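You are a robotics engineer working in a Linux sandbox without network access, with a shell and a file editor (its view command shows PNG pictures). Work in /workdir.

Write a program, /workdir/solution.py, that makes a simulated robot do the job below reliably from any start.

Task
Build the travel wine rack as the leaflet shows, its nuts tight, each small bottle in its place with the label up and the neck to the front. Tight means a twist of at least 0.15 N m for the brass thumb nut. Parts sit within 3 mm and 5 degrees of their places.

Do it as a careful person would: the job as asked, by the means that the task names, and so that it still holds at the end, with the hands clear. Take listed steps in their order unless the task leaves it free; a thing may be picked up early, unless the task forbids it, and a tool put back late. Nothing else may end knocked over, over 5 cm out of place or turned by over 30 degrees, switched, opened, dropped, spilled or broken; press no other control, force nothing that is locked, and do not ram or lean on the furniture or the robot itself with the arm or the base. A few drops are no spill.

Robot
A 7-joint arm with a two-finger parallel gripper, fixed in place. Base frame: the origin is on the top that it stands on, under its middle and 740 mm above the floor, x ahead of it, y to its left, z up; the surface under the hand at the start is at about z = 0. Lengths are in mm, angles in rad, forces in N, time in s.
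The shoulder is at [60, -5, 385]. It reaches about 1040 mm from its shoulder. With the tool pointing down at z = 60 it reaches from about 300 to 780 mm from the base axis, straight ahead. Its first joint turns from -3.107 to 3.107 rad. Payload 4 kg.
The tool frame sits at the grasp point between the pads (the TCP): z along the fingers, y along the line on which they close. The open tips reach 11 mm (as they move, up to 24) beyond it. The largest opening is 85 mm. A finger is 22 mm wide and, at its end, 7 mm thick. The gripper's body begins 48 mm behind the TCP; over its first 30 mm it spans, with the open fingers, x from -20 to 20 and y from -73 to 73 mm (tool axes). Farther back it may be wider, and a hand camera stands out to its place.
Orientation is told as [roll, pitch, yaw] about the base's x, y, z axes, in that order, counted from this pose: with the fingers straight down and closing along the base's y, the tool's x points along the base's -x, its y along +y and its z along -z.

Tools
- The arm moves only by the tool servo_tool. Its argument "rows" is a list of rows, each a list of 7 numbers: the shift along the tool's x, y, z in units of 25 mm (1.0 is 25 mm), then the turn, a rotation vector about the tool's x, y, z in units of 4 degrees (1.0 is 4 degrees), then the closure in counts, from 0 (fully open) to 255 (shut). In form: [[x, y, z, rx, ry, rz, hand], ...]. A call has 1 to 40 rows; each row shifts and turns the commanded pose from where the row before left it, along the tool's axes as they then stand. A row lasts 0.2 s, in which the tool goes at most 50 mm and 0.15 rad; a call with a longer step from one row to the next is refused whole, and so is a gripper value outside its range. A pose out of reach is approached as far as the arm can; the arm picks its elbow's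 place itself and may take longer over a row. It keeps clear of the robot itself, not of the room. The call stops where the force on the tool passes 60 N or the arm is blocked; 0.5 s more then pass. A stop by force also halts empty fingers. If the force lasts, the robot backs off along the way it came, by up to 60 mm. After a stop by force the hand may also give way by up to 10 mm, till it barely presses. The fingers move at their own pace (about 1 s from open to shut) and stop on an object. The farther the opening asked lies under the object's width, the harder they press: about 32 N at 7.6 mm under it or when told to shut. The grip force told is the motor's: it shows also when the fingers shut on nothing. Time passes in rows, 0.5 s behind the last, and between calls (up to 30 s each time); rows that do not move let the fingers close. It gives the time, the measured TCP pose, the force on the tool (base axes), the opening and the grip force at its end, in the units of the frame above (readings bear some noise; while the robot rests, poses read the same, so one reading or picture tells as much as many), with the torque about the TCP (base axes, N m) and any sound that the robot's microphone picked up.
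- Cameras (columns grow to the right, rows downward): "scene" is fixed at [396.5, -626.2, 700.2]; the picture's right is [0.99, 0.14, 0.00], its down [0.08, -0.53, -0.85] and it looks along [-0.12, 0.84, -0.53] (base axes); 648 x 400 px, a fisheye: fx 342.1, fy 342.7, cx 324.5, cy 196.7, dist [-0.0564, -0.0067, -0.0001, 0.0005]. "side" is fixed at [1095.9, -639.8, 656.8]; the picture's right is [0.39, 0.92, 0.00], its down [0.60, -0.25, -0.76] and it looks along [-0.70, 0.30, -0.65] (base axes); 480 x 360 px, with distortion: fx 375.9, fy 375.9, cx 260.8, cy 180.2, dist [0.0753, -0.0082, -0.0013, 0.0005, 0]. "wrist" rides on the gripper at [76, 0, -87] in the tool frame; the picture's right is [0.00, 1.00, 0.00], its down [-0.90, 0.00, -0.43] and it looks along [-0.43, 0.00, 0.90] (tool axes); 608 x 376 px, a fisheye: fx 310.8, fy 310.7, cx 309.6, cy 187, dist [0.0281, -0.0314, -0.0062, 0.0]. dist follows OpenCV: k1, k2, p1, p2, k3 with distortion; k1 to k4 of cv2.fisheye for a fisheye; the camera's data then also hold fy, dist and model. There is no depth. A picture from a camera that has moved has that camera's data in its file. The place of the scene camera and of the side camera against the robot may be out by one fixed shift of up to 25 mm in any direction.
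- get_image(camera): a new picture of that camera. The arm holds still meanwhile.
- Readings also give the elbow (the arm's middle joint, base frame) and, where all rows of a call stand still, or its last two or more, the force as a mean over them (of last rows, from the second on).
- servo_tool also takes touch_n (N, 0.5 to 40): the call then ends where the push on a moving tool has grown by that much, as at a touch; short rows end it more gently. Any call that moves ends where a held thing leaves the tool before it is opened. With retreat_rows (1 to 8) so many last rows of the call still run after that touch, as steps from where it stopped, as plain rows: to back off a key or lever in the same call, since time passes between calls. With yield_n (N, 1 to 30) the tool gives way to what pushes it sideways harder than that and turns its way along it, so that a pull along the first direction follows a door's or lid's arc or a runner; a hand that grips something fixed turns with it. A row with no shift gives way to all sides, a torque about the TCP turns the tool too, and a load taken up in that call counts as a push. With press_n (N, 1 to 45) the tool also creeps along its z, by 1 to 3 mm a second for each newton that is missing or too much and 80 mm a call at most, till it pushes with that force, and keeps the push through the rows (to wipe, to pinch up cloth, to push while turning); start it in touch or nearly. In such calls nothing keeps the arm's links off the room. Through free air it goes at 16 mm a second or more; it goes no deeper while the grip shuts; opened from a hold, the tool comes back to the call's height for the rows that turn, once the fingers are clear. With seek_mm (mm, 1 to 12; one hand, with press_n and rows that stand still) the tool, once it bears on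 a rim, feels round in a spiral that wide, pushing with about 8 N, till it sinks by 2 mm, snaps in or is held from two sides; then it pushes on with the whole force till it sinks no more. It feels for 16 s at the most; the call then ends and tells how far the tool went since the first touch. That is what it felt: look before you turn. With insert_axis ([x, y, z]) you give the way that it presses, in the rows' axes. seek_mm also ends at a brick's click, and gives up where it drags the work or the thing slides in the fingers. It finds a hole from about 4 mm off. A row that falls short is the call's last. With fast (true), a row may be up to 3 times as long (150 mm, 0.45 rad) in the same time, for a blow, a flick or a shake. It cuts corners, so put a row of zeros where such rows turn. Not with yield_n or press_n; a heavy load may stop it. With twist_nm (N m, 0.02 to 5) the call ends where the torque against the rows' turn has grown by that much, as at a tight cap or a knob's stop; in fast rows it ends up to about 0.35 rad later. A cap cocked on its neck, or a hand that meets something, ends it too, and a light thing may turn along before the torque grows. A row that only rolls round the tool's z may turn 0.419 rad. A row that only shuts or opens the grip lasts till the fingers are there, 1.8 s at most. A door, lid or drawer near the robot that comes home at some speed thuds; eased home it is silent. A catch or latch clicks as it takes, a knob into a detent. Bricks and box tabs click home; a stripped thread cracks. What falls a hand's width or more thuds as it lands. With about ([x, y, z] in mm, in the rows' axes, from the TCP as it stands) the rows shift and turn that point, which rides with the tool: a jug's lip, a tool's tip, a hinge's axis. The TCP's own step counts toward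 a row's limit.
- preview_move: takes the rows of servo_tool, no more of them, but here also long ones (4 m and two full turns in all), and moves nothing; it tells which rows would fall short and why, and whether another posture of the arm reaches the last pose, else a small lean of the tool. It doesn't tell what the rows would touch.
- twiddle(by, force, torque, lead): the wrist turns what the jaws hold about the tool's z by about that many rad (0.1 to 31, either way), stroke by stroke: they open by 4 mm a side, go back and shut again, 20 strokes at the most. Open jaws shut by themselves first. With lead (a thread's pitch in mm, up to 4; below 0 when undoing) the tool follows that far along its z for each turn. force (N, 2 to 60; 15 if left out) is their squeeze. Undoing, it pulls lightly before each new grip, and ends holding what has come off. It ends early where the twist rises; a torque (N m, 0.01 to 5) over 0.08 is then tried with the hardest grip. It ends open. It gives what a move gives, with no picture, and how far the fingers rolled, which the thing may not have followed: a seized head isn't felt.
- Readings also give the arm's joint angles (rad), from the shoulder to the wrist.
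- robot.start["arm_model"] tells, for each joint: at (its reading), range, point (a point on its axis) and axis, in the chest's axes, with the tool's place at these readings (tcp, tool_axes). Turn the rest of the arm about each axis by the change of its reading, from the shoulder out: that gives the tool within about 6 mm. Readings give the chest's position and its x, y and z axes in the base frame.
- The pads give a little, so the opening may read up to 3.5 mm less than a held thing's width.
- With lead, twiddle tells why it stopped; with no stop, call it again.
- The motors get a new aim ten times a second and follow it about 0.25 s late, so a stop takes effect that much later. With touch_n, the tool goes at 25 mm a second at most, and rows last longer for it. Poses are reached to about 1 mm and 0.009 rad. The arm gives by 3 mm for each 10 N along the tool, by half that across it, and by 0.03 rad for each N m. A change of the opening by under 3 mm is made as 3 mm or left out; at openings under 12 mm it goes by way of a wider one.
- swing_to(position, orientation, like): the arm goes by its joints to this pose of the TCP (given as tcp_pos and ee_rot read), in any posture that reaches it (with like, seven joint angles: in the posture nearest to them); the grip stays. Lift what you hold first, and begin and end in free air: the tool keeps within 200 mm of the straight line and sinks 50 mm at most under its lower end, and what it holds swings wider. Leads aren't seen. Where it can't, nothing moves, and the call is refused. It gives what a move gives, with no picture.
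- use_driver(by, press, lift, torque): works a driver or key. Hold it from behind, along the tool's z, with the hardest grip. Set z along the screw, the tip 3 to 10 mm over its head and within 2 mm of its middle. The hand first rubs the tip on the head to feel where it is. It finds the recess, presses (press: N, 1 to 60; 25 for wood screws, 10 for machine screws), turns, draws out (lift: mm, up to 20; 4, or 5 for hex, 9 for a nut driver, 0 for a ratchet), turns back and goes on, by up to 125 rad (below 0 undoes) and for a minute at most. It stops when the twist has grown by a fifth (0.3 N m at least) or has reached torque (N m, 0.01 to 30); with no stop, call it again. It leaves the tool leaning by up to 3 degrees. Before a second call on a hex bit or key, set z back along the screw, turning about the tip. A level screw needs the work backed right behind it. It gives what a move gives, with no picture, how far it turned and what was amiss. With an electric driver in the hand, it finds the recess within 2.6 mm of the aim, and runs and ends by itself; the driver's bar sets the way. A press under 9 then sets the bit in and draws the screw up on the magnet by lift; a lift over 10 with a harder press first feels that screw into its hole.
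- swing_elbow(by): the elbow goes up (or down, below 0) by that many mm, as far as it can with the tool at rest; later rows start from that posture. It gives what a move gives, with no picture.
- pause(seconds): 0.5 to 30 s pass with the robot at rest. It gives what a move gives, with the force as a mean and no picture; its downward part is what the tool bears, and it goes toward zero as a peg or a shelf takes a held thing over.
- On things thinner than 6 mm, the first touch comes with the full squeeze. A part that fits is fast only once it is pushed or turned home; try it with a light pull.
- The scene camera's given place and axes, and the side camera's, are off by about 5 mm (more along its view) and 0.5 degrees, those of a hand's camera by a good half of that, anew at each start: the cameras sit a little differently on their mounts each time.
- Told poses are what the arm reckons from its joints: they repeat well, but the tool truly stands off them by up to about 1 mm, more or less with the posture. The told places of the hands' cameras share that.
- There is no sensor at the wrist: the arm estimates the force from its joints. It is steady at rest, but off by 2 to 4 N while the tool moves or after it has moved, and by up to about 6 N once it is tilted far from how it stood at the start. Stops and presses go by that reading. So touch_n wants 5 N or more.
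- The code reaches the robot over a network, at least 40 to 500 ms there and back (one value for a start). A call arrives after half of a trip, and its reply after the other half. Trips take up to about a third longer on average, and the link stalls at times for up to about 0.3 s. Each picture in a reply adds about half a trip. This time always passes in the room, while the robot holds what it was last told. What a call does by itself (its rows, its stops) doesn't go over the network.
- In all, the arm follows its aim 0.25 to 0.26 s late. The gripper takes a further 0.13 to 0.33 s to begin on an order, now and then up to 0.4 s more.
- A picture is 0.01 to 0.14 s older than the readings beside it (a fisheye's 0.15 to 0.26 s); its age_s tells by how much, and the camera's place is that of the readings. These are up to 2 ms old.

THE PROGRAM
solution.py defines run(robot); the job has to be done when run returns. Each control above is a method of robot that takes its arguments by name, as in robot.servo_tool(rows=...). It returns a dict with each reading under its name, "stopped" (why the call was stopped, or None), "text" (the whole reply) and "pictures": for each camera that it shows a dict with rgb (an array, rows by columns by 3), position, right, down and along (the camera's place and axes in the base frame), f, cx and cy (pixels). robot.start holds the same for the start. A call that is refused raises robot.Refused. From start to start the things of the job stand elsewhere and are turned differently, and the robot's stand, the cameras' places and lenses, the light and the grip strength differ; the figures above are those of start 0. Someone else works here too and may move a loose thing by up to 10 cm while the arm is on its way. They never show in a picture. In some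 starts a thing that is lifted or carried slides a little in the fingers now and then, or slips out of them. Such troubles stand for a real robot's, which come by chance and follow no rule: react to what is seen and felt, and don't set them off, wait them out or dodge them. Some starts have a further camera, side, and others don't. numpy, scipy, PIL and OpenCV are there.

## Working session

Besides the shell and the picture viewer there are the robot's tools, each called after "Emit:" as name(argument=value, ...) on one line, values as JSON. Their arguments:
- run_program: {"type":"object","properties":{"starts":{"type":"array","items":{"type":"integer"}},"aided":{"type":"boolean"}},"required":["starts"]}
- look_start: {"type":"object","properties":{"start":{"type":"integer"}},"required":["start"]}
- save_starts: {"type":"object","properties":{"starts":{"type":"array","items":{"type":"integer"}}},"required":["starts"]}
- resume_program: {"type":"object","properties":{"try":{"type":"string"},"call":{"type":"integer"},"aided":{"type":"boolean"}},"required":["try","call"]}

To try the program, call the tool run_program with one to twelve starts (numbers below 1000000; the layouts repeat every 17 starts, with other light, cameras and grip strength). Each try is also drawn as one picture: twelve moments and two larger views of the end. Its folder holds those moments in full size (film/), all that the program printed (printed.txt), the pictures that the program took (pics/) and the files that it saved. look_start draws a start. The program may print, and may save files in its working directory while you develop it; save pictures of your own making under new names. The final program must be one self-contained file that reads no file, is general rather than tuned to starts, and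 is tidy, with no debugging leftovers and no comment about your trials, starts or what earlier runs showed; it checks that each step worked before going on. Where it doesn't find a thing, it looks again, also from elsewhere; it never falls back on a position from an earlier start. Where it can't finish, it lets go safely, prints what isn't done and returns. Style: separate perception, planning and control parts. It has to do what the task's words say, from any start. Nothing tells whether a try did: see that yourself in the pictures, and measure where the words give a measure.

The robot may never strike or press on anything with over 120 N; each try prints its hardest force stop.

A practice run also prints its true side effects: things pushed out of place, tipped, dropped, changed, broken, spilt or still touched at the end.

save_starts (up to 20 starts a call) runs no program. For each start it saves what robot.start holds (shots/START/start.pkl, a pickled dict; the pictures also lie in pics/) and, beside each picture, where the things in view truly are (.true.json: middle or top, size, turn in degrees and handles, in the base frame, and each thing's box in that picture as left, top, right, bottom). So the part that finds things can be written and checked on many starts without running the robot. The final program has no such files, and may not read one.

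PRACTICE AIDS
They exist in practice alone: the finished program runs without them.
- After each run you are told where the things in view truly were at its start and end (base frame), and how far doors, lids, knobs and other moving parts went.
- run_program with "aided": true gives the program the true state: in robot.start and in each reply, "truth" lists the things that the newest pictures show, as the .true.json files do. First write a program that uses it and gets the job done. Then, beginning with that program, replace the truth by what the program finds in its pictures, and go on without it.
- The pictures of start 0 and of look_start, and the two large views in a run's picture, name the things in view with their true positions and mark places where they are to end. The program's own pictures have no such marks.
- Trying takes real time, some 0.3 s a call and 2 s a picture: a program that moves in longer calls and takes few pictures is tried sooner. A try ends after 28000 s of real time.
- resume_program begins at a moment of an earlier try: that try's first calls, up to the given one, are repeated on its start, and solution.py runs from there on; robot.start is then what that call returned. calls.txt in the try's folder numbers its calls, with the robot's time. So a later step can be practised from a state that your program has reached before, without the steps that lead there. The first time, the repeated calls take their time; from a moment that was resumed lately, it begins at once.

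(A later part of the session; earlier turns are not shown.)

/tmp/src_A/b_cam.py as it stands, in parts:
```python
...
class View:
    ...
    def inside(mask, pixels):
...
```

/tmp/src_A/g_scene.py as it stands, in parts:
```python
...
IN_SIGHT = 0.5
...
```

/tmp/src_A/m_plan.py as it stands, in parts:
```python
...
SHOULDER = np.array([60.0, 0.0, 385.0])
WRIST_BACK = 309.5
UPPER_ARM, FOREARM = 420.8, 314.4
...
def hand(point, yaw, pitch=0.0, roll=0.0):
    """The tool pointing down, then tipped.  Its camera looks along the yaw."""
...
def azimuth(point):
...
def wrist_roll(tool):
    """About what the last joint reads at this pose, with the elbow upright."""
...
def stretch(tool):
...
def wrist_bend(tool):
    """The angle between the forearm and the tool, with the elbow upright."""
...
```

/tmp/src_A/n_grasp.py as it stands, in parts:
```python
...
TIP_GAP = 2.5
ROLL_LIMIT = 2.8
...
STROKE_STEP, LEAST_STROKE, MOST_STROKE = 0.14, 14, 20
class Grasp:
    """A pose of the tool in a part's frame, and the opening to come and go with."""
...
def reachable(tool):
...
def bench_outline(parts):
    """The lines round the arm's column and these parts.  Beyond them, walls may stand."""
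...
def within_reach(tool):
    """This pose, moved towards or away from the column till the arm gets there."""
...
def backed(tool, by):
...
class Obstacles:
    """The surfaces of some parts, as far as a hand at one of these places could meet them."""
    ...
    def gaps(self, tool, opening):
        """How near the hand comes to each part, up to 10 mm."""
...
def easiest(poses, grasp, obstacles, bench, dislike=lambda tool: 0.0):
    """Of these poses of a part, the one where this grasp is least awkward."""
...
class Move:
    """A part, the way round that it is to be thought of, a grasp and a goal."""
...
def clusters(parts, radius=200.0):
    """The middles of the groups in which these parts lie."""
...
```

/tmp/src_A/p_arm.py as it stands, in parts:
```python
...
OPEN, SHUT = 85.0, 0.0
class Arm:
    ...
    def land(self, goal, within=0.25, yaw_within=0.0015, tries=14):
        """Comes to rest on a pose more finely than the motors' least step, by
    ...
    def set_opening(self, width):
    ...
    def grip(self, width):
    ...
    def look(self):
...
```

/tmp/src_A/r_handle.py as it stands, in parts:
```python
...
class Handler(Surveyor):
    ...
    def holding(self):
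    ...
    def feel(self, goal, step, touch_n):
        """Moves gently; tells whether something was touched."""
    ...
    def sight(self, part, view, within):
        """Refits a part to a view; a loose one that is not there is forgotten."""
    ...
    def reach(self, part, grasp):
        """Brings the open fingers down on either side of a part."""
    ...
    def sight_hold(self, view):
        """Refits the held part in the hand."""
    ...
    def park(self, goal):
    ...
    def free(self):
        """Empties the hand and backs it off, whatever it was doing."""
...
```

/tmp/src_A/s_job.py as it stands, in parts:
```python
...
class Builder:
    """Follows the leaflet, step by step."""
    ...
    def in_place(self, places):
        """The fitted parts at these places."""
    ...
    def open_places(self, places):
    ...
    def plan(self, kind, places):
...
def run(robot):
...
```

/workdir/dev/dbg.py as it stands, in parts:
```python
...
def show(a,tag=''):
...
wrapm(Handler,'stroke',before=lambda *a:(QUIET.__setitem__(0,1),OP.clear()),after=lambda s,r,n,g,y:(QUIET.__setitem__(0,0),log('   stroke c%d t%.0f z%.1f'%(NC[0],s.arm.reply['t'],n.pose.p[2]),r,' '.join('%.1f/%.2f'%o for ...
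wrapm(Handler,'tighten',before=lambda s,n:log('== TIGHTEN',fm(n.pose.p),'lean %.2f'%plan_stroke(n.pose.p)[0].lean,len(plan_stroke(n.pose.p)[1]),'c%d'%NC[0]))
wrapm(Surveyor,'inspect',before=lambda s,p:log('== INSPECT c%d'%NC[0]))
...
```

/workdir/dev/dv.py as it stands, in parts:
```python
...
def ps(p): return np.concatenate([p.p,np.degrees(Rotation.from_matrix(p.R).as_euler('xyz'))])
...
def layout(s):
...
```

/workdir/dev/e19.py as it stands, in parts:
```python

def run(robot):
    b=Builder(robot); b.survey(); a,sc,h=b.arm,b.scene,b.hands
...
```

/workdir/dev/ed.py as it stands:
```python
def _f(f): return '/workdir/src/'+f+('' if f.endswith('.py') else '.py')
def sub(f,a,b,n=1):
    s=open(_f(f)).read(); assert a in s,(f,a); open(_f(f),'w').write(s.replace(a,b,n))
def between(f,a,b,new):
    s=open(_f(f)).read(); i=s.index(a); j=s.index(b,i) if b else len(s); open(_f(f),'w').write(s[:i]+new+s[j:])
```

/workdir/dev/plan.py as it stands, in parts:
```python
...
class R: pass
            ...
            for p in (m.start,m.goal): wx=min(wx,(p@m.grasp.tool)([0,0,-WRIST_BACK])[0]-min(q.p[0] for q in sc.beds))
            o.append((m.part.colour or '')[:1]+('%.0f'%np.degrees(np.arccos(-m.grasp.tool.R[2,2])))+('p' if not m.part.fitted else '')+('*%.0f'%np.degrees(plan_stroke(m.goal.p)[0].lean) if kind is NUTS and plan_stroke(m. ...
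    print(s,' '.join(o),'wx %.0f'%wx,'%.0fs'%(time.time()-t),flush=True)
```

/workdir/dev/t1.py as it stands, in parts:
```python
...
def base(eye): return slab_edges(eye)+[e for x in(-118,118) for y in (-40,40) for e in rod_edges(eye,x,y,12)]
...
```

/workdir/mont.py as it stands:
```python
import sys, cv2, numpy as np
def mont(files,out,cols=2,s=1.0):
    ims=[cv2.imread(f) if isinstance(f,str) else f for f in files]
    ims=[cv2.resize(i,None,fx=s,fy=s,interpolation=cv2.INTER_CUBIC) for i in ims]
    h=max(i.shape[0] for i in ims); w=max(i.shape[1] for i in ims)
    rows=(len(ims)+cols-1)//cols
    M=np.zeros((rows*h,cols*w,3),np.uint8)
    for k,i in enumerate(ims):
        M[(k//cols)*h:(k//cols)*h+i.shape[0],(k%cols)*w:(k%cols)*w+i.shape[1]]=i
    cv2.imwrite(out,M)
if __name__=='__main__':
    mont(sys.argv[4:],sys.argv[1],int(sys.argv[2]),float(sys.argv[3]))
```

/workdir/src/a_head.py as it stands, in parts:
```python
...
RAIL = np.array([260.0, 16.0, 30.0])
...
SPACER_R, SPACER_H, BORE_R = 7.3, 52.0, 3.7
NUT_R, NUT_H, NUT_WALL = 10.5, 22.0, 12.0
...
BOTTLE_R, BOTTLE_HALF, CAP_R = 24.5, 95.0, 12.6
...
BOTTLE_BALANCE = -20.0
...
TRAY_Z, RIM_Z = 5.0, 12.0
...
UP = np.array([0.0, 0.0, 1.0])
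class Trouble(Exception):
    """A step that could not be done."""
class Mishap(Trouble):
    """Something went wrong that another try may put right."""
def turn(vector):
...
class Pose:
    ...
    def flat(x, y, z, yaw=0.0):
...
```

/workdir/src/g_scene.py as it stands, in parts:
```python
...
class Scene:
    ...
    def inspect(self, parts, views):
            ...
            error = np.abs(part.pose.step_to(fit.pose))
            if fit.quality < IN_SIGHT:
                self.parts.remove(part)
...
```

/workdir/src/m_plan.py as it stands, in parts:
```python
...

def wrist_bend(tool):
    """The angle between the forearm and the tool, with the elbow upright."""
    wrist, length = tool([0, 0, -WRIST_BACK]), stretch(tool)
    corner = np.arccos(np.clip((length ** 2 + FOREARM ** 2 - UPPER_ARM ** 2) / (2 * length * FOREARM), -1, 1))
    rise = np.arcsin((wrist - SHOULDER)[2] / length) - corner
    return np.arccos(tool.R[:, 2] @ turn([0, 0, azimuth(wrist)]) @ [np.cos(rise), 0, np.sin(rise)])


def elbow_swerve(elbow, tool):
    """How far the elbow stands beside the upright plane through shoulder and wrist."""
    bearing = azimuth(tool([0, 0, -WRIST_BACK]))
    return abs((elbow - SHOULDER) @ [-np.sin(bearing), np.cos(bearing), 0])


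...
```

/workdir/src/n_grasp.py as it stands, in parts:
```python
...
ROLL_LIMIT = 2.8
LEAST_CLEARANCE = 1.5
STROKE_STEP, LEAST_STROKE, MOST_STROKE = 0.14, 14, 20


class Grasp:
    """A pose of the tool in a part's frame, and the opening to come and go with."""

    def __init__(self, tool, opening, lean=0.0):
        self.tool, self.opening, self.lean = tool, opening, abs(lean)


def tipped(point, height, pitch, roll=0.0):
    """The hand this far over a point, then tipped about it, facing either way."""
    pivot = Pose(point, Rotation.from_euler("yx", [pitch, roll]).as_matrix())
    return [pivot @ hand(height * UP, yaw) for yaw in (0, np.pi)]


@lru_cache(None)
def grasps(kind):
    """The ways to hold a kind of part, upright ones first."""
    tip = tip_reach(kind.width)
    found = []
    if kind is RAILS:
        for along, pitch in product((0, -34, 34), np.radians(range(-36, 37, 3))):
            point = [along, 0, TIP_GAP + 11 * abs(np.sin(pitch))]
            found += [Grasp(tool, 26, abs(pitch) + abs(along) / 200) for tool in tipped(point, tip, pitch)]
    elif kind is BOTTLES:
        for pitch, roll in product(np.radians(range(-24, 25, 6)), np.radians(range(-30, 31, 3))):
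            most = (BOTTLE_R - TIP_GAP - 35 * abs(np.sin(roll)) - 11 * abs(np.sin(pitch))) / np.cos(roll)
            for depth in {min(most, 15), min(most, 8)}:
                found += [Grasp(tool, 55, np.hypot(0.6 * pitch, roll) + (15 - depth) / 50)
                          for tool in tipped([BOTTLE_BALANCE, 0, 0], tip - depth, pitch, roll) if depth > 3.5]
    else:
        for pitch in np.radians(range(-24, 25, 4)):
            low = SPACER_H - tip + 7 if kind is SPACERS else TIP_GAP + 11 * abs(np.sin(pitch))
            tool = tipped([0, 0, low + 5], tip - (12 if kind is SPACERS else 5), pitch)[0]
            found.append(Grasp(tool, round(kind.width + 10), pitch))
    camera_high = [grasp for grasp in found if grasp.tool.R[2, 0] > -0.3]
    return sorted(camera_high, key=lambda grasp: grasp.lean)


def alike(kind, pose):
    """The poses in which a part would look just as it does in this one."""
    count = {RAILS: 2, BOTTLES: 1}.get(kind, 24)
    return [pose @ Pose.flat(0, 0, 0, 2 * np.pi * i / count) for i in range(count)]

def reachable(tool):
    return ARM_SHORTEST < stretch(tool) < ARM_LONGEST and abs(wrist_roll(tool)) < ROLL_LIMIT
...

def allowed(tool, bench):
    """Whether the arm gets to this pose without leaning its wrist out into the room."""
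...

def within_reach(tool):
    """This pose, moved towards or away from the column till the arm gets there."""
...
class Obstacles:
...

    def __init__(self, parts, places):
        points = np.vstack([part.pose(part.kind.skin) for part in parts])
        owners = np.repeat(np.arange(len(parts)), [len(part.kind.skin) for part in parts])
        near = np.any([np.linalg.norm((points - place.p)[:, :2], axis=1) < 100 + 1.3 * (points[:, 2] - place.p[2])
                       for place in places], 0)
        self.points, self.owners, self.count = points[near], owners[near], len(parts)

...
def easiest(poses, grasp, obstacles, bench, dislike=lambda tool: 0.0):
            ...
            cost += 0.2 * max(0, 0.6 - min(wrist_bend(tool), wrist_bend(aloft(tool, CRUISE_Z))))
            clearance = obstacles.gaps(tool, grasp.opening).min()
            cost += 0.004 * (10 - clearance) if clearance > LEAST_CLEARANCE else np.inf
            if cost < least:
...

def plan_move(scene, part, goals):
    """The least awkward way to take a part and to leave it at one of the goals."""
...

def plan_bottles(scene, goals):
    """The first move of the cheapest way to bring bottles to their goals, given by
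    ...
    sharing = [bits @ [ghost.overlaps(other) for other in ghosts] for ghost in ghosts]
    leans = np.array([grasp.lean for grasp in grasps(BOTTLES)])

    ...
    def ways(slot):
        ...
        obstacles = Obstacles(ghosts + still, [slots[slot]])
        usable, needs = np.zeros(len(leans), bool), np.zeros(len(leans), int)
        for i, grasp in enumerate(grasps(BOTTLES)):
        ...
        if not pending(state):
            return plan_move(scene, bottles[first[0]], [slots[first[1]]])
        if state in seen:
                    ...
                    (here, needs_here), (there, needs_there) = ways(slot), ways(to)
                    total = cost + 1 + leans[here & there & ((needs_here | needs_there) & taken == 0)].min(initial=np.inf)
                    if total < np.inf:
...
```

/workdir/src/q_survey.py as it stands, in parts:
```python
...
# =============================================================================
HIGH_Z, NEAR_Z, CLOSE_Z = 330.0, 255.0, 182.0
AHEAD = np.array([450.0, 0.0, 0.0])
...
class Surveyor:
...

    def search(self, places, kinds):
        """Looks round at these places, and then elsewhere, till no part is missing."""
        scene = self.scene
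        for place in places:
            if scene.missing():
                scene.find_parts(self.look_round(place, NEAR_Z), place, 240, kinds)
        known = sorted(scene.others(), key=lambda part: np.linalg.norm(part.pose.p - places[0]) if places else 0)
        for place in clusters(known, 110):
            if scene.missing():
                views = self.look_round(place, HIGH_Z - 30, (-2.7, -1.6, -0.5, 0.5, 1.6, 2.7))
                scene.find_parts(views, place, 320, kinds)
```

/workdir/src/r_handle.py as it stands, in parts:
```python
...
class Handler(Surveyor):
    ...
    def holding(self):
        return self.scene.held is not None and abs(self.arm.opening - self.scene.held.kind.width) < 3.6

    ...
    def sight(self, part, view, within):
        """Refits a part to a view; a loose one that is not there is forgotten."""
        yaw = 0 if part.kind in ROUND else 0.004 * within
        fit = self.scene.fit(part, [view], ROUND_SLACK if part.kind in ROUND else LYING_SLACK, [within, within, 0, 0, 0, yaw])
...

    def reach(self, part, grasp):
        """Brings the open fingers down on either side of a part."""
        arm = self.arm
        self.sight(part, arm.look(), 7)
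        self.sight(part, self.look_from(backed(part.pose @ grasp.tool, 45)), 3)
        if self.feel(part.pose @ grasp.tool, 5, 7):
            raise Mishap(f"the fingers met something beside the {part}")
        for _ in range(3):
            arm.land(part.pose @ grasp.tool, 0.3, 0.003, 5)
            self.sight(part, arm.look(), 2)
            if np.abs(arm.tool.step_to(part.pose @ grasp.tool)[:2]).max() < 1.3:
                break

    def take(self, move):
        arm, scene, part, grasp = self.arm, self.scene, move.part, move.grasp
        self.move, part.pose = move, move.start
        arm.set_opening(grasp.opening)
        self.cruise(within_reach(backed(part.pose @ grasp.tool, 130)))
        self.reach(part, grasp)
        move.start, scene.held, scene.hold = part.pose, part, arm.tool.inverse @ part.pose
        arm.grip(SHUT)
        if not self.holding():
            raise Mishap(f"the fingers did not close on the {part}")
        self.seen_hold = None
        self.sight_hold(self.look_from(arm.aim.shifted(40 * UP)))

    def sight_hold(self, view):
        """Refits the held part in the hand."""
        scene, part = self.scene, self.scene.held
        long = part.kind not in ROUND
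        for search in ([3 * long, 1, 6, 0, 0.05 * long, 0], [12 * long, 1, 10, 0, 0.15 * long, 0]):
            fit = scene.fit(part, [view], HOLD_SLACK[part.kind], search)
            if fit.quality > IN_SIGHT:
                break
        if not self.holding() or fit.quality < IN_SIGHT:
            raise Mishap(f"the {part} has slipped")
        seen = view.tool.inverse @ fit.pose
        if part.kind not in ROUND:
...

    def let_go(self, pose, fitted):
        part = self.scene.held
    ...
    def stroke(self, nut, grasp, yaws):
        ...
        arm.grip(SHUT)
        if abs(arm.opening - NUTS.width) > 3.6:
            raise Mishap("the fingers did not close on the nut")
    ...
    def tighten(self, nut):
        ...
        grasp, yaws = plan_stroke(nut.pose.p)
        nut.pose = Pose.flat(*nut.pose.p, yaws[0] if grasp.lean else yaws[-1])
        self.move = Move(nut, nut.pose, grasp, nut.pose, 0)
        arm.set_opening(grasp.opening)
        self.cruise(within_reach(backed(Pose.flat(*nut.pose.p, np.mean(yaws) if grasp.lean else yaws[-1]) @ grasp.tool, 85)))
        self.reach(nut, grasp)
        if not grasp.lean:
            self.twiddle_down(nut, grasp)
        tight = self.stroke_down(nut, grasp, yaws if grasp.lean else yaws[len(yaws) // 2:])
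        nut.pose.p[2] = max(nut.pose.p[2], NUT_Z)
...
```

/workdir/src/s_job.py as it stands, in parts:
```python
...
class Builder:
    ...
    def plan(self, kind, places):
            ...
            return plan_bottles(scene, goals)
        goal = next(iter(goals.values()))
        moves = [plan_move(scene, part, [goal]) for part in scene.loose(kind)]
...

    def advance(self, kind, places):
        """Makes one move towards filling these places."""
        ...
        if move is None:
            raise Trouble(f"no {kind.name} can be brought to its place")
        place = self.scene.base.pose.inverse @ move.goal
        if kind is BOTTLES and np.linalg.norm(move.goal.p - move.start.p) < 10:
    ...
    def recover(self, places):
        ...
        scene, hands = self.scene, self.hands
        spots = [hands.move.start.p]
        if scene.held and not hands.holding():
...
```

```bash
cd /workdir && cat > /tmp/p2.py <<'E'
exec(open('/workdir/dev/ed.py').read())
between('m_plan','def wrist_bend','def elbow_swerve','''def wrist_bend(tool):
    """The angle between the forearm and the tool, with the elbow upright."""
    wrist, length = tool([0, 0, -WRIST_BACK]), stretch(tool)
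    corner = np.arccos(np.clip((length ** 2 + FOREARM ** 2 - UPPER_ARM ** 2) / (2 * length * FOREARM), -1, 1))
    rise = np.arcsin((wrist - SHOULDER)[2] / length) - corner
    return np.arccos(tool.R[:, 2] @ turn([0, 0, azimuth(wrist)]) @ [np.cos(rise), 0, np.sin(rise)])


def slant(tool):
    return np.arccos(np.clip(-tool.R[2, 2], -1, 1))


''')
between('n_grasp','class Grasp:','def reachable','''class Grasp:
    """A pose of the tool in a part's frame, the part's width there, and the
    opening to come and go with."""

    def __init__(self, tool, width, spare, cost=0.0):
        self.tool, self.width, self.opening, self.cost = tool, width, round(width + spare), abs(cost)

    def tips(self, tool):
        """Where the open fingertips are with the tool at this pose."""
        return tool(box((0,), (-self.opening / 2 - 4, self.opening / 2 + 4), (tip_reach(self.opening),)))


def tipped(point, height, pitch, roll=0.0):
    """The hand this far over a point, then tipped about it, facing either way."""
    pivot = Pose(point, Rotation.from_euler("yx", [pitch, roll]).as_matrix())
    return [pivot @ hand(height * UP, yaw) for yaw in (0, np.pi)]


def rail_grasps(width, floor, places):
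    for along, pitch in product(places, np.radians(range(-36, 37, 3))):
        for tool in tipped([along, 0, floor + TIP_GAP + 11 * abs(np.sin(pitch))], tip_reach(width), pitch):
            yield Grasp(tool, width, 10, abs(pitch) + abs(along) / 200)


def bottle_grasps(width):
    for pitch, roll in product(np.radians(range(-24, 25, 6)), np.radians(range(-30, 31, 3))):
        most = (BOTTLE_R - TIP_GAP - 35 * abs(np.sin(roll)) - 11 * abs(np.sin(pitch))) / np.cos(roll)
        for depth in {min(most, 15), min(most, 8)} if most > 3.5 else ():
            for tool in tipped([BOTTLE_BALANCE, 0, 0], tip_reach(width) - depth, pitch, roll):
                yield Grasp(tool, width, 6, np.hypot(0.6 * pitch, roll) + (15 - depth) / 50)


def round_grasps(width, height, depth):
    """From above, with the tips this deep under the point at height(pitch)."""
    for pitch in np.radians(range(-24, 25, 4)):
        yield Grasp(tipped([0, 0, height(pitch)], tip_reach(width) - depth, pitch)[0], width, 10, pitch)


def side_grasps(radius, length):
    """For a round part on its side, with any slant from square to it to along it."""
    for pitch in np.radians(range(-25, 91, 5)):
        ahead, low = 11 * np.cos(pitch) + 1.5 - length / 2, 11 * abs(np.sin(pitch)) + 1.5 - radius
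        for along in {max(ahead, 12 * np.sin(pitch) + shift) for shift in ((-14, 0, 12) if length > 30 else (-length,))}:
            for tool in tipped([along, 0, low], tip_reach(2 * radius), pitch):
                yield Grasp(tool, 2 * radius, 10, (along - 12 * np.sin(pitch)) / 300)


@lru_cache(None)
def pinches():
    """Ways to hold a rail lengthwise by one of its end teeth."""
    found = []
    for end, pitch in product((-1, 1), np.radians(range(-24, 25, 6))):
        point = [0, 0, PINCH_AT[1] + 8 * abs(np.sin(pitch))]
        found += [Grasp(Pose.flat(end * PINCH_AT[0], 0, 0, end * np.pi / 2) @ tool, PINCH_WIDTH, 9, pitch)
                  for tool in tipped(point, tip_reach(PINCH_WIDTH), pitch, PINCH_TILT)]
    return sorted(found, key=lambda grasp: grasp.cost)


@lru_cache(None)
def grasps(kind):
    """The ways to hold a kind of part, the plainest first."""
    ways = {RAILS: rail_grasps(RAIL[1], 0, (0, -34, 34)),
            BOTTLES: bottle_grasps(2 * BOTTLE_R),
            SPACERS: round_grasps(2 * SPACER_R, lambda pitch: SPACER_H - 12.4, 12),
            NUTS: round_grasps(2 * NUT_R, lambda pitch: TIP_GAP + 11 * abs(np.sin(pitch)) + 5, 5),
            FALLEN[RAILS]: rail_grasps(RAIL[2], -RAIL[1] / 2, (-34, 34)),
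            FALLEN[SPACERS]: side_grasps(SPACER_R, SPACER_H),
            FALLEN[NUTS]: side_grasps(NUT_R, NUT_H)}[kind]
    camera_high = [grasp for grasp in ways if grasp.tool.R[2, 0] > -0.3 or kind.upright is not kind]
    return sorted(camera_high, key=lambda grasp: grasp.cost)


def alike(kind, pose):
    """The poses in which a part would look just as it does in this one."""
    count = {RAILS: 2, FALLEN[SPACERS]: 2, SPACERS: 24, NUTS: 24}.get(kind, 1)
    return [pose @ Pose.flat(0, 0, 0, 2 * np.pi * i / count) for i in range(count)]


''')
sub('n_grasp','STROKE_STEP, LEAST','''PINCH_AT, PINCH_WIDTH, PINCH_TILT = (108.2, 19.3), 45.7, -0.3
HAND_CORNERS = np.vstack(body_hulls() + finger_hulls(40)[1::2])
STROKE_STEP, LEAST''')
between('n_grasp','def allowed','def within_reach','''def beyond(bench, points):
    return (np.atleast_2d(points)[:, :2] @ bench[:, :2].T + bench[:, 2]).max()


def allowed(tool, bench):
    """Whether the arm gets to this pose without leaning its wrist out into the room."""
    return beyond(bench, tool([0, 0, -WRIST_BACK])) < max(55, beyond(bench, tool.p) + 10) and reachable(tool)


def strain(tool, steepest):
    """How awkward a slanting hand is, down at the bench."""
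    tilt = slant(tool)
    fine = (tilt < steepest and abs(wrist_roll(tool)) < ROLL_LIMIT + 0.3 - max(tilt, 0.3)
            and tool(HAND_CORNERS)[:, 2].min() > RIM_Z + 6 and min(tilt, 0.6) < wrist_bend(tool) < 1.9)
    return tilt ** 2 if fine else np.inf


''')
sub('n_grasp','''    def __init__(self, parts, places):
        points''','''    def __init__(self, parts, places, spread=1.3):
        points''')
sub('n_grasp','''        near = np.any([np.linalg.norm((points - place.p)[:, :2], axis=1) < 100 + 1.3 * (points[:, 2] - place.p[2])
                       for place in places], 0)
''','''        near = np.any([np.linalg.norm((points - place)[:, :2], axis=1) < 100 + spread * (points[:, 2] - place[2])
                       for place in np.unique([place.p for place in places], axis=0)], 0)
''')
sub('n_grasp','''            clearance = obstacles.gaps(tool, grasp.opening).min()
''','''            clearance = min(obstacles.gaps(backed(tool, by), grasp.opening).min()
                            for by in ((0, 50, 100) if slant(tool) > 0.7 else (0,)))
''')
between('n_grasp','def plan_move(','def plan_bottles','''def cheapest(moves):
    return min(filter(None, moves), key=lambda move: move.cost, default=None)


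def plan_between(scene, part, starts, ends, ways, steepest=STEEP):
    """The least awkward of these grasps to take a part at one of the starts and to leave it at one of the ends."""
    here, there = (Obstacles(scene.others(part), places, 3.0 if part.fallen else 1.3) for places in (starts, ends))
    cluttered = clutter(part)
    best, least = None, np.inf
    for grasp in ways:
        def at_start(tool):
            snags = sum(np.linalg.norm(grasp.tips(tool) - snag, axis=1).min() < 10 for snag in scene.snags)
            return 0.15 * snags + (strain(tool, steepest) if part.fallen else cluttered(tool))

        if grasp.cost > least:
            break
        start, taking = easiest(starts, grasp, here, scene.bench, at_start)
        if grasp.cost + taking < least:
            end, leaving = easiest(ends, grasp, there, scene.bench, lambda tool: strain(tool, STEEP) if part.fallen else 0)
            if grasp.cost + taking + leaving < least:
                least = grasp.cost + taking + leaving
                best = Move(part, start, grasp, end, least)
    return best


def plan_move(scene, part, goal):
    starts = alike(part.kind, part.pose) if part.kind in ROUND else [part.pose]
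    return plan_between(scene, part, starts, alike(part.kind, goal), grasps(part.kind))


def has_room(scene, part, pose, margin):
    points = pose(part.kind.skin)
    return all(other.clearance(points) > margin for other in scene.others(part))


def plan_shove(scene, goal):
    """A way to slide a rail sideways, so that the fingers find room beside it."""
    def shoves(by):
        for rail, side in product(scene.loose(RAILS), (-1, 1)):
            aside = rail.pose @ Pose([0, side * by, 0])
            if has_room(scene, rail, aside, 3) and plan_between(scene, rail, [aside], alike(RAILS, goal), grasps(RAILS)):
                move = plan_between(scene, rail, [rail.pose], [aside], pinches())
                if move:
                    move.cost += 0.1 * max(0, beyond(scene.bench, aside(RAILS.corners)))
                    yield move
    return cheapest(move for by in (18, 26, 36) for move in shoves(by))


def plan_rescue(scene, part):
    """The moves that stand a fallen part up in a lane.  Unless a hand that is
    nearly upright can do that, the part is first laid flat in a lane."""
    kind, upright = part.kind, part.kind.upright
    spots = [lane @ Pose([x, 0, 0]) for lane in scene.lanes for x in ((0,) if upright is RAILS else (-90, -30, 30, 90))]
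    spots = [spot for spot in spots if has_room(scene, part, spot @ kind.inside.inverse, 15)
             and plan_between(scene, part, *[alike(upright, spot)] * 2, grasps(upright), 0.45)]
    ends = [pose @ kind.inside.inverse for spot in spots for pose in alike(upright, spot)]
    berths = [pose.shifted(kind.rest * UP) for spot in spots for pose in alike(upright, spot)]
    berths = [pose for pose in berths
              if has_room(scene, part, pose, 8) and beyond(scene.bench, pose(kind.corners)) < 6]
    direct = ends and plan_between(scene, part, alike(kind, part.pose), ends, grasps(kind), MILD)
    if direct:
        return [direct]
    while berths:
        raising = plan_between(scene, part, berths, ends, grasps(kind))
        if not raising:
            break
        carrying = plan_between(scene, part, alike(kind, part.pose), alike(kind, raising.start), grasps(kind), MILD)
        if carrying:
            return [carrying, raising]
        berths = [pose for pose in berths if np.linalg.norm(pose.p - raising.start.p) > 1]
    return None


''')
sub('n_grasp','LEAST_CLEARANCE = 1.5\n','LEAST_CLEARANCE = 1.5\nMILD, STEEP = 0.47, 1.07\n')
sub('n_grasp','return plan_move(scene, bottles[first[0]], [slots[first[1]]])','return plan_move(scene, bottles[first[0]], slots[first[1]])')
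sub('n_grasp','leans = np.array([grasp.lean for grasp in grasps(BOTTLES)])','costs = np.array([grasp.cost for grasp in grasps(BOTTLES)])')
sub('n_grasp','np.zeros(len(leans), bool), np.zeros(len(leans), int)','np.zeros(len(costs), bool), np.zeros(len(costs), int)')
sub('n_grasp','cost + 1 + leans[','cost + 1 + costs[')
# ---- control
sub('q_survey','HIGH_Z, NEAR_Z, CLOSE_Z = 330.0, 255.0, 182.0','HIGH_Z, NEAR_Z, CLOSE_Z, LOW_Z = 330.0, 255.0, 182.0, 115.0')
between('q_survey','    def search(self, places, kinds):','','''    def search(self, places, kinds):
        """Looks round at these places, and then elsewhere, till no part is missing."""
        scene = self.scene
        for place in places:
            if scene.missing():
                self.find_parts(self.look_round(place, NEAR_Z), place, 240, kinds)
        known = sorted(scene.others(), key=lambda part: np.linalg.norm(part.pose.p - places[0]) if places else 0)
        for place in clusters(known, 110):
            if scene.missing():
                self.find_parts(self.look_round(place, HIGH_Z - 30, (-2.7, -1.6, -0.5, 0.5, 1.6, 2.7)), place, 320, kinds)

    def find_parts(self, views, place, half, kinds):
        """Adds what the views show.  What seems to have fallen has to bear a closer look."""
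        scene = self.scene
        scene.find_parts(views, place, half, kinds)
        for part in [part for part in scene.parts if part.fallen and part.views is views and part.kind.upright in ROUND]:
            scene.parts.remove(part)
            under = within_reach(hand([*part.pose.p[:2], LOW_Z], 0)).p * [1, 1, 0]
            height = LOW_Z if scene.base.clearance(under[None], 100) >= 100 else CLOSE_Z + 10
            scene.find_parts(self.look_round(part.pose.p, height), part.pose.p, 40, (part.kind.upright, part.kind))
''')
sub('r_handle','self.scene.held.kind.width) < 3.6','self.move.grasp.width) < 3.6')
between('r_handle','        yaw = 0 if part.kind in ROUND else 0.004 * within','        if fit.quality < IN_SIGHT:','''        swing = part.kind.swing
        fit = self.scene.fit(part, [view], [4, 4, 0.7, 1e-4, 1e-4, 4 * swing], [within, within, 0, 0, 0, within * swing / 2])
''')
between('r_handle','    def reach(self, part, grasp):','    def sight_hold','''    def reach(self, part, grasp):
        """Brings the open fingers down on either side of a part; they may stop a little short."""
        arm, short = self.arm, 0.0

        def tool():
            return (part.pose @ grasp.tool).shifted(short * UP)
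        self.sight(part, arm.look(), 7)
        self.sight(part, self.look_from(backed(tool(), 45)), 3)
        if self.feel(tool(), 5, 7):
            short = max(arm.tool.p[2] - tool().p[2], 0) + 1
            if short > 7 or part.kind is BOTTLES:
                self.scene.snags.extend(grasp.tips(tool().shifted(-short * UP)))
                raise Mishap(f"the fingers met something beside the {part}")
        for _ in range(3):
            arm.land(tool(), 0.3, 0.003, 5)
            self.sight(part, arm.look(), 2)
            if np.abs(arm.tool.step_to(tool())[:2]).max() < 1.3:
                break

    def clasp(self, move):
        arm, scene, part, grasp = self.arm, self.scene, move.part, move.grasp
        self.move, part.pose = move, move.start
        arm.set_opening(grasp.opening)
        self.cruise(within_reach(backed(part.pose @ grasp.tool, 130)))
        self.reach(part, grasp)
        move.start, scene.held, scene.hold = part.pose, part, arm.tool.inverse @ part.pose
        arm.grip(SHUT)
        if not self.holding():
            scene.snags.extend(grasp.tips(arm.tool))
            raise Mishap(f"the fingers did not close on the {part}")

    def take(self, move):
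        self.clasp(move)
        self.seen_hold = None
        self.sight_hold(self.look_from(self.arm.aim.shifted(40 * UP)))

''')
sub('r_handle','''    def let_go(self''','''    def shove(self, move):
        """Slides a part along the bench, as far as it goes freely."""
        self.clasp(move)
        self.feel(self.arm.aim.shifted((move.goal.p - move.start.p) * [1, 1, 0]), 4, 9)
        self.let_go(self.arm.tool @ self.scene.hold, False)

    def rescue(self, moves):
        """Stands a fallen part up again."""
        part = moves[0].part
        for move in moves:
            self.take(move)
            self.park(move.goal)
        part.kind, part.pose, part.views = part.kind.upright, part.pose @ part.kind.inside, ()
        part.slack = part.kind is NUTS

    def let_go(self''')
sub('r_handle','abs(arm.opening - NUTS.width)','abs(arm.opening - grasp.width)')
sub('r_handle','''        nut.pose = Pose.flat(*nut.pose.p, yaws[0] if grasp.lean else yaws[-1])''','''        upright = grasp.cost == 0
        nut.pose = Pose.flat(*nut.pose.p, yaws[-1] if upright else yaws[0])''')
sub('r_handle','np.mean(yaws) if grasp.lean else yaws[-1])','yaws[-1] if upright else np.mean(yaws))')
sub('r_handle','if not grasp.lean:','if upright:')
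sub('r_handle','yaws if grasp.lean else yaws[len(yaws) // 2:]','yaws[len(yaws) // 2:] if upright else yaws')
# ---- job
between('s_job','        goal = next(iter(goals.values()))','    def advance','''        return cheapest(plan_move(scene, part, next(iter(goals.values()))) for part in scene.loose(kind))

    def clear_way(self, kind, places):
        """Where no part can be taken as it lies: frees a rail, or stands up what has fallen."""
        scene = self.scene
        shove = kind is RAILS and plan_shove(scene, scene.base.pose @ next(iter(places.values())))
        if shove:
            return self.hands.shove(shove)
        for part in sorted(scene.parts, key=lambda part: part.kind.upright is not kind):
            moves = part.fallen and plan_rescue(scene, part)
            if moves:
                return self.hands.rescue(moves)
        raise Mishap(f"no {kind.name} can be brought to its place")

''')
sub('s_job','''            raise Trouble(f"no {kind.name} can be brought to its place")
''','''            return self.clear_way(kind, places)
''')
E
python3 /tmp/p2.py && sed -i 's/plan_stroke(m.goal.p)\[0\].lean/plan_stroke(m.goal.p)[0].cost/g' dev/plan.py && sed -i 's/\[0\]\.lean/[0].cost/' dev/dbg.py && python3 - <<'E'
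exec(open('/workdir/dev/dv.py').read())
for g in pinches()[:4]:
    h=g.width/2; t=tip_reach(g.width); print(g.tool([[0,-h,t],[0,h,t]]).ravel(), g.tool.R[:,2])
for k in FALLEN.values(): print(k.name,len(grasps(k)))
E
```

```text
[-130.03   -0.     26.05  -86.37    0.     12.55] [-0.3  -0.   -0.96]
[ -86.37    0.     12.55 -130.03   -0.     26.05] [-0.3  -0.   -0.96]
[130.03  -0.    26.05  86.37   0.    12.55] [ 0.3  -0.   -0.96]
[ 86.37   0.    12.55 130.03  -0.    26.05] [ 0.3  -0.   -0.96]
fallen rail 100
fallen spacer 144
fallen nut 48
```

```bash
cd /workdir && cat > /tmp/p3.py <<'E'
exec(open('/workdir/dev/ed.py').read())
sub('n_grasp','45.7, -0.3','45.7, 0.3')
sub('n_grasp','''    for end, pitch in product((-1, 1), np.radians(range(-24, 25, 6))):
        point = [0, 0, PINCH_AT[1] + 8 * abs(np.sin(pitch))]
        found += [Grasp(Pose.flat(end * PINCH_AT[0], 0, 0, end * np.pi / 2) @ tool, PINCH_WIDTH, 9, pitch)
''','''    for end, aside, pitch in product((-1, 1), (0, -4, 4), np.radians(range(-24, 25, 6))):
        point = [aside, 0, PINCH_AT[1] + 8 * abs(np.sin(pitch))]
        found += [Grasp(Pose.flat(end * PINCH_AT[0], 0, 0, end * np.pi / 2) @ tool, PINCH_WIDTH, 9, pitch)
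''')
between('s_job','        spots = [hands.move.start.p]','def run(robot)','''        spots = [hands.move.start.p] if hands.move else []
        on_rack = hands.move and hands.move.part.fitted
        if scene.held and not hands.holding():
            spots.insert(0, self.arm.tool.p)
        hands.free()
        self.arm.set_opening(OPEN)
        if on_rack:
            hands.inspect([part for part in self.in_place(places) if part.slack])
        if scene.missing() or not on_rack:
            hands.review(spots)


''')
E
python3 /tmp/p3.py; cat > dev/plan2.py <<'E'
exec(open('/workdir/dev/dv.py').read())
Arm=lambda r:None
def deg(t): return '%.0f%s/r%.1f/b%.1f'%(np.degrees(slant(t)),'h' if t.R[2,0]>0 else 'l',wrist_roll(t),wrist_bend(t))
for s in ([int(a) for a in sys.argv[2:]] or range(17)):
    rng=np.random.default_rng(s)
    sc=Scene(); sc.base,sc.parts=layout(s); sc.beds=[b.pose for b in sc.loose(BOTTLES)]; sc.lanes=[b.pose for b in sc.loose(RAILS)]; sc.bench=bench_outline(sc.others())
    b=Builder(None); b.scene=sc
    for name,kind,places in b.steps[:5]:
        while b.open_places(places):
            if kind is RAILS and 'p' in sys.argv[1]:
                for r in sc.loose(RAILS):
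                    mates=[q for q in sc.loose(RAILS) if q is not r and np.linalg.norm(q.pose.p-r.pose.p)<70]
                    if not mates or len(b.open_places(places))<2 or 'upper' in name: continue
                    keep=r.pose; d=np.sign(mates[0].pose.inverse(r.pose.p)[1]); r.pose=mates[0].pose@Pose([0,22*d,0]); t=time.time()
                    hide=[q for q in sc.loose(RAILS) if q not in (r,mates[0])]
                    for q in hide: q.fitted=True
                    m=plan_shove(sc,sc.base.pose@next(iter(places.values())))
                    print(s,'shove',keep.p[:2].round(),'%.0fs'%(time.time()-t),m and (m.part is r,(m.goal.p-m.start.p)[:2].round(),deg(m.start@m.grasp.tool),round(m.cost,2)),flush=True); r.pose=keep
                    for q in hide: q.fitted=False
            if kind in FALLEN and kind.name[0] in sys.argv[1] and len(b.open_places(places))==1 and 'lower' not in name:
                p=sc.loose(kind)[0]; keep=p.pose
                for _ in range(2):
                    p.kind=FALLEN[kind]
                    while 1:
                        p.pose=Pose.flat(*(keep.p[:2]+rng.normal(0,25,2)),5+p.kind.rest,rng.uniform(0,6.28)) if kind is not RAILS else keep@Pose.flat(0,rng.uniform(-20,20),8,np.pi*rng.integers(2))
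                        if has_room(sc,p,p.pose,1): break
                    t=time.time(); M=plan_rescue(sc,p)
                    print(s,kind.name,ps(p.pose)[[0,1,5]].round(),'%.0fs'%(time.time()-t),M and ' | '.join('%s > %s %s'%(deg(m.start@m.grasp.tool),m.goal.p[:2].round(),deg(m.goal@m.grasp.tool)) for m in M),flush=True)
                p.kind,p.pose=kind,keep
            m=b.plan(kind,b.open_places(places))
            pl=sc.base.pose.inverse@m.goal; m.part.pose=m.goal; m.part.fitted=pl.p[2]>40 or kind is not BOTTLES; m.part.slack=False
E
export OMP_NUM_THREADS=1; (timeout 550 python3 dev/plan2.py psn 0 2 4 6 8 > /tmp/a.txt 2>&1 & timeout 550 python3 dev/plan2.py psn 1 3 5 7 9 > /tmp/b.txt 2>&1; wait); cat /tmp/a.txt /tmp/b.txt | tr -s ' ' | sed 's/array//g; s/np.float64//g'
```

```text
0 shove [ 41. -424.] 0s (True, ([-0., 18.]), '17l/r-0.4/b0.6', (0.08))
0 shove [ 41. -478.] 0s (True, ([ 0., -26.]), '17l/r-0.4/b0.6', (0.01))
0 shove [ 681. -409.] 0s (True, ([ 0., 18.]), '17l/r-0.8/b0.6', (0.02))
0 shove [ 681. -463.] 0s (True, ([ 0., -26.]), '17l/r-0.8/b0.6', (0.01))
0 spacer [ 154. -219. 15.] 0s None
0 spacer [ 154. -229. -32.] 0s None
0 nut [ 184. -292. -164.] 0s None
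0 nut [ 120. -332. 1.] 0s None
2 shove [ 16. -417.] 0s (True, ([ 1., 18.]), '17l/r-0.4/b0.6', (0.02))
2 shove [ 14. -471.] 0s (True, ([ -1., -26.]), '17l/r-0.4/b0.6', (0.01))
2 shove [ 681. -409.] 0s (True, ([ 0., 18.]), '17l/r-0.8/b0.6', (0.02))
2 shove [ 681. -463.] 0s (True, ([ 0., -26.]), '17l/r-0.8/b0.6', (0.01))
2 spacer [ 138. -226. -67.] 0s None
2 spacer [ 72. -168. -98.] 0s None
2 nut [ 122. -294. 99.] 0s None
2 nut [ 116. -289. 54.] 0s None
4 shove [ 286. -294.] 0s (True, ([-13., 12.]), '17l/r-0.3/b0.5', (0.13))
4 shove [ 326. -331.] 0s (True, ([ 19., -17.]), '17l/r-0.3/b0.5', (0.06))
4 shove [735. 157.] 0s (True, ([-13., 13.]), '17l/r-0.8/b0.5', (0.13))
4 shove [774. 119.] 0s (True, ([ 18., -18.]), '17l/r-0.8/b0.5', (0.06))
4 spacer [193. -76. -9.] 0s None
4 spacer [ 225. -113. 135.] 0s None
4 nut [ 305. -169. -46.] 0s None
4 nut [ 326. -167. 172.] 0s None
6 shove [ 66. -412.] 0s (True, ([ 2., 18.]), '17l/r-0.5/b0.7', (0.05))
6 shove [ 59. -465.] 0s (True, ([ -3., -26.]), '17l/r-0.5/b0.7', (0.01))
6 shove [ 731. -409.] 0s (True, ([ 0., 18.]), '17l/r-0.8/b0.7', (0.01))
6 shove [ 731. -463.] 0s (True, ([ 0., -26.]), '17l/r-0.8/b0.7', (0.01))
6 spacer [ 222. -226. 133.] 0s None
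6 spacer [ 193. -245. 119.] 0s None
6 nut [ 206. -282. 19.] 0s None
6 nut [ 204. -315. -8.] 0s None
8 shove [ 36. -420.] 0s (True, ([-2., 18.]), '17l/r-0.3/b0.5', (0.04))
8 shove [ 42. -461.] 0s (False, ([-1., 18.]), '17l/r-0.4/b0.5', (0.05))
8 shove [ 681. -409.] 0s (True, ([ 0., 18.]), '17l/r-0.8/b0.6', (0.02))
8 shove [ 681. -463.] 0s (True, ([ 0., -26.]), '17l/r-0.8/b0.6', (0.01))
8 spacer [ 81. -222. 115.] 0s None
8 spacer [ 115. -247. 141.] 0s None
8 nut [ 117. -315. 38.] 0s None
8 nut [ 175. -318. 93.] 0s None
1 shove [ 79. -412.] 0s (True, ([ 1., 18.]), '17l/r-0.5/b0.7', (0.02))
1 shove [ 76. -466.] 0s (True, ([ -1., -26.]), '17l/r-0.5/b0.7', (0.01))
1 shove [ 731. -409.] 0s (True, ([ 0., 18.]), '17l/r-0.8/b0.7', (0.01))
1 shove [ 731. -463.] 0s (True, ([ 0., -26.]), '17l/r-0.8/b0.7', (0.01))
1 spacer [ 209. -241. 52.] 0s None
1 spacer [ 167. -239. 152.] 0s None
1 nut [ 184. -297. -162.] 0s None
1 nut [ 205. -311. -166.] 0s None
3 shove [ 149. -415.] 0s (True, ([-2., 18.]), '17l/r-0.5/b0.7', (0.01))
3 shove [ 154. -468.] 0s (True, ([ 2., -18.]), '17l/r-0.5/b0.7', (0.04))
3 shove [ 783. -404.] 0s (True, ([ 0., 36.]), '17l/r-0.9/b0.8', (0.01))
3 shove [ 782. -458.] 0s None
3 spacer [ 297. -312. -72.] 0s None
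3 spacer [ 232. -259. 156.] 0s None
3 nut [ 333. -292. -174.] 0s None
3 nut [ 243. -315. -95.] 0s None
5 shove [ 127. -423.] 0s (True, ([ 0., 18.]), '17l/r-0.5/b0.8', (0.01))
5 shove [ 127. -477.] 0s (True, ([ 0., -26.]), '17l/r-0.5/b0.8', (0.01))
5 shove [ 781. -409.] 0s (True, ([ 0., 36.]), '17l/r-0.9/b0.8', (0.02))
5 shove [ 781. -463.] 0s None
5 spacer [ 252. -189. 138.] 0s None
5 spacer [ 227. -237. 18.] 0s None
5 nut [ 281. -310. 84.] 0s None
5 nut [ 216. -277. -37.] 0s None
7 shove [ 151. -419.] 0s (True, ([-0., 18.]), '17l/r-0.6/b0.8', (0.01))
7 shove [ 152. -473.] 0s (True, ([ 0., -18.]), '17l/r-0.6/b0.8', (0.02))
7 shove [ 781. -409.] 0s (True, ([ 0., 36.]), '17l/r-0.9/b0.8', (0.02))
7 shove [ 781. -463.] 0s None
7 spacer [ 260. -204. -81.] 0s None
7 spacer [ 238. -222. -46.] 0s None
7 nut [ 263. -277. -73.] 0s None
7 nut [ 246. -299. 100.] 0s None
9 shove [ 35. -418.] 0s (True, ([ 1., 18.]), '17l/r-0.4/b0.6', (0.02))
9 shove [ 33. -472.] 0s (True, ([ -1., -26.]), '17l/r-0.4/b0.6', (0.01))
9 shove [ 681. -409.] 0s (True, ([ 0., 18.]), '17l/r-0.8/b0.6', (0.02))
9 shove [ 681. -463.] 0s (True, ([ 0., -26.]), '17l/r-0.8/b0.6', (0.01))
9 spacer [ 135. -210. -143.] 0s None
9 spacer [ 171. -187. -31.] 0s None
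9 nut [ 162. -310. 10.] 0s None
9 nut [ 130. -367. 23.] 0s None
```

```bash
cd /workdir && export OMP_NUM_THREADS=1; python3 - <<'E'
exec(open('/workdir/dev/dv.py').read())
sc=Scene(); sc.base,sc.parts=layout(1); sc.lanes=[b.pose for b in sc.loose(RAILS)]; sc.bench=bench_outline(sc.others())
for r in sc.loose(RAILS)[:2]: sc.parts.remove(r)
p=sc.loose(SPACERS)[0]; p.kind=FALLEN[SPACERS]; p.pose=Pose.flat(209,-241,12.3,1)
print(p.fallen,p.kind.upright.name, ps(p.kind.inside))
for lane in sc.lanes:
    spot=lane@Pose([30,0,0]); print(ps(spot),has_room(sc,p,spot@p.kind.inside.inverse,15),plan_between(sc,p,*[alike(SPACERS,spot)]*2,grasps(SPACERS),.45))
E
```

```text
True spacer [-26.   0.  -0. 180. -90.   0.]
[ 108.96 -413.57    5.      0.      0.     -3.  ] False <__main__.Move object at 0x7f53f20dd940>
[ 105.96 -467.57    5.      0.      0.     -3.  ] False <__main__.Move object at 0x7f53f24efb10>
[ 761. -409.    5.    0.    0.    0.] False <__main__.Move object at 0x7f53f24efb10>
[ 761. -463.    5.    0.    0.    0.] False <__main__.Move object at 0x7f53f2563950><sys>:0: UserWarning: Gimbal lock detected. Setting third angle to zero since it is not possible to uniquely determine all angles.
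```

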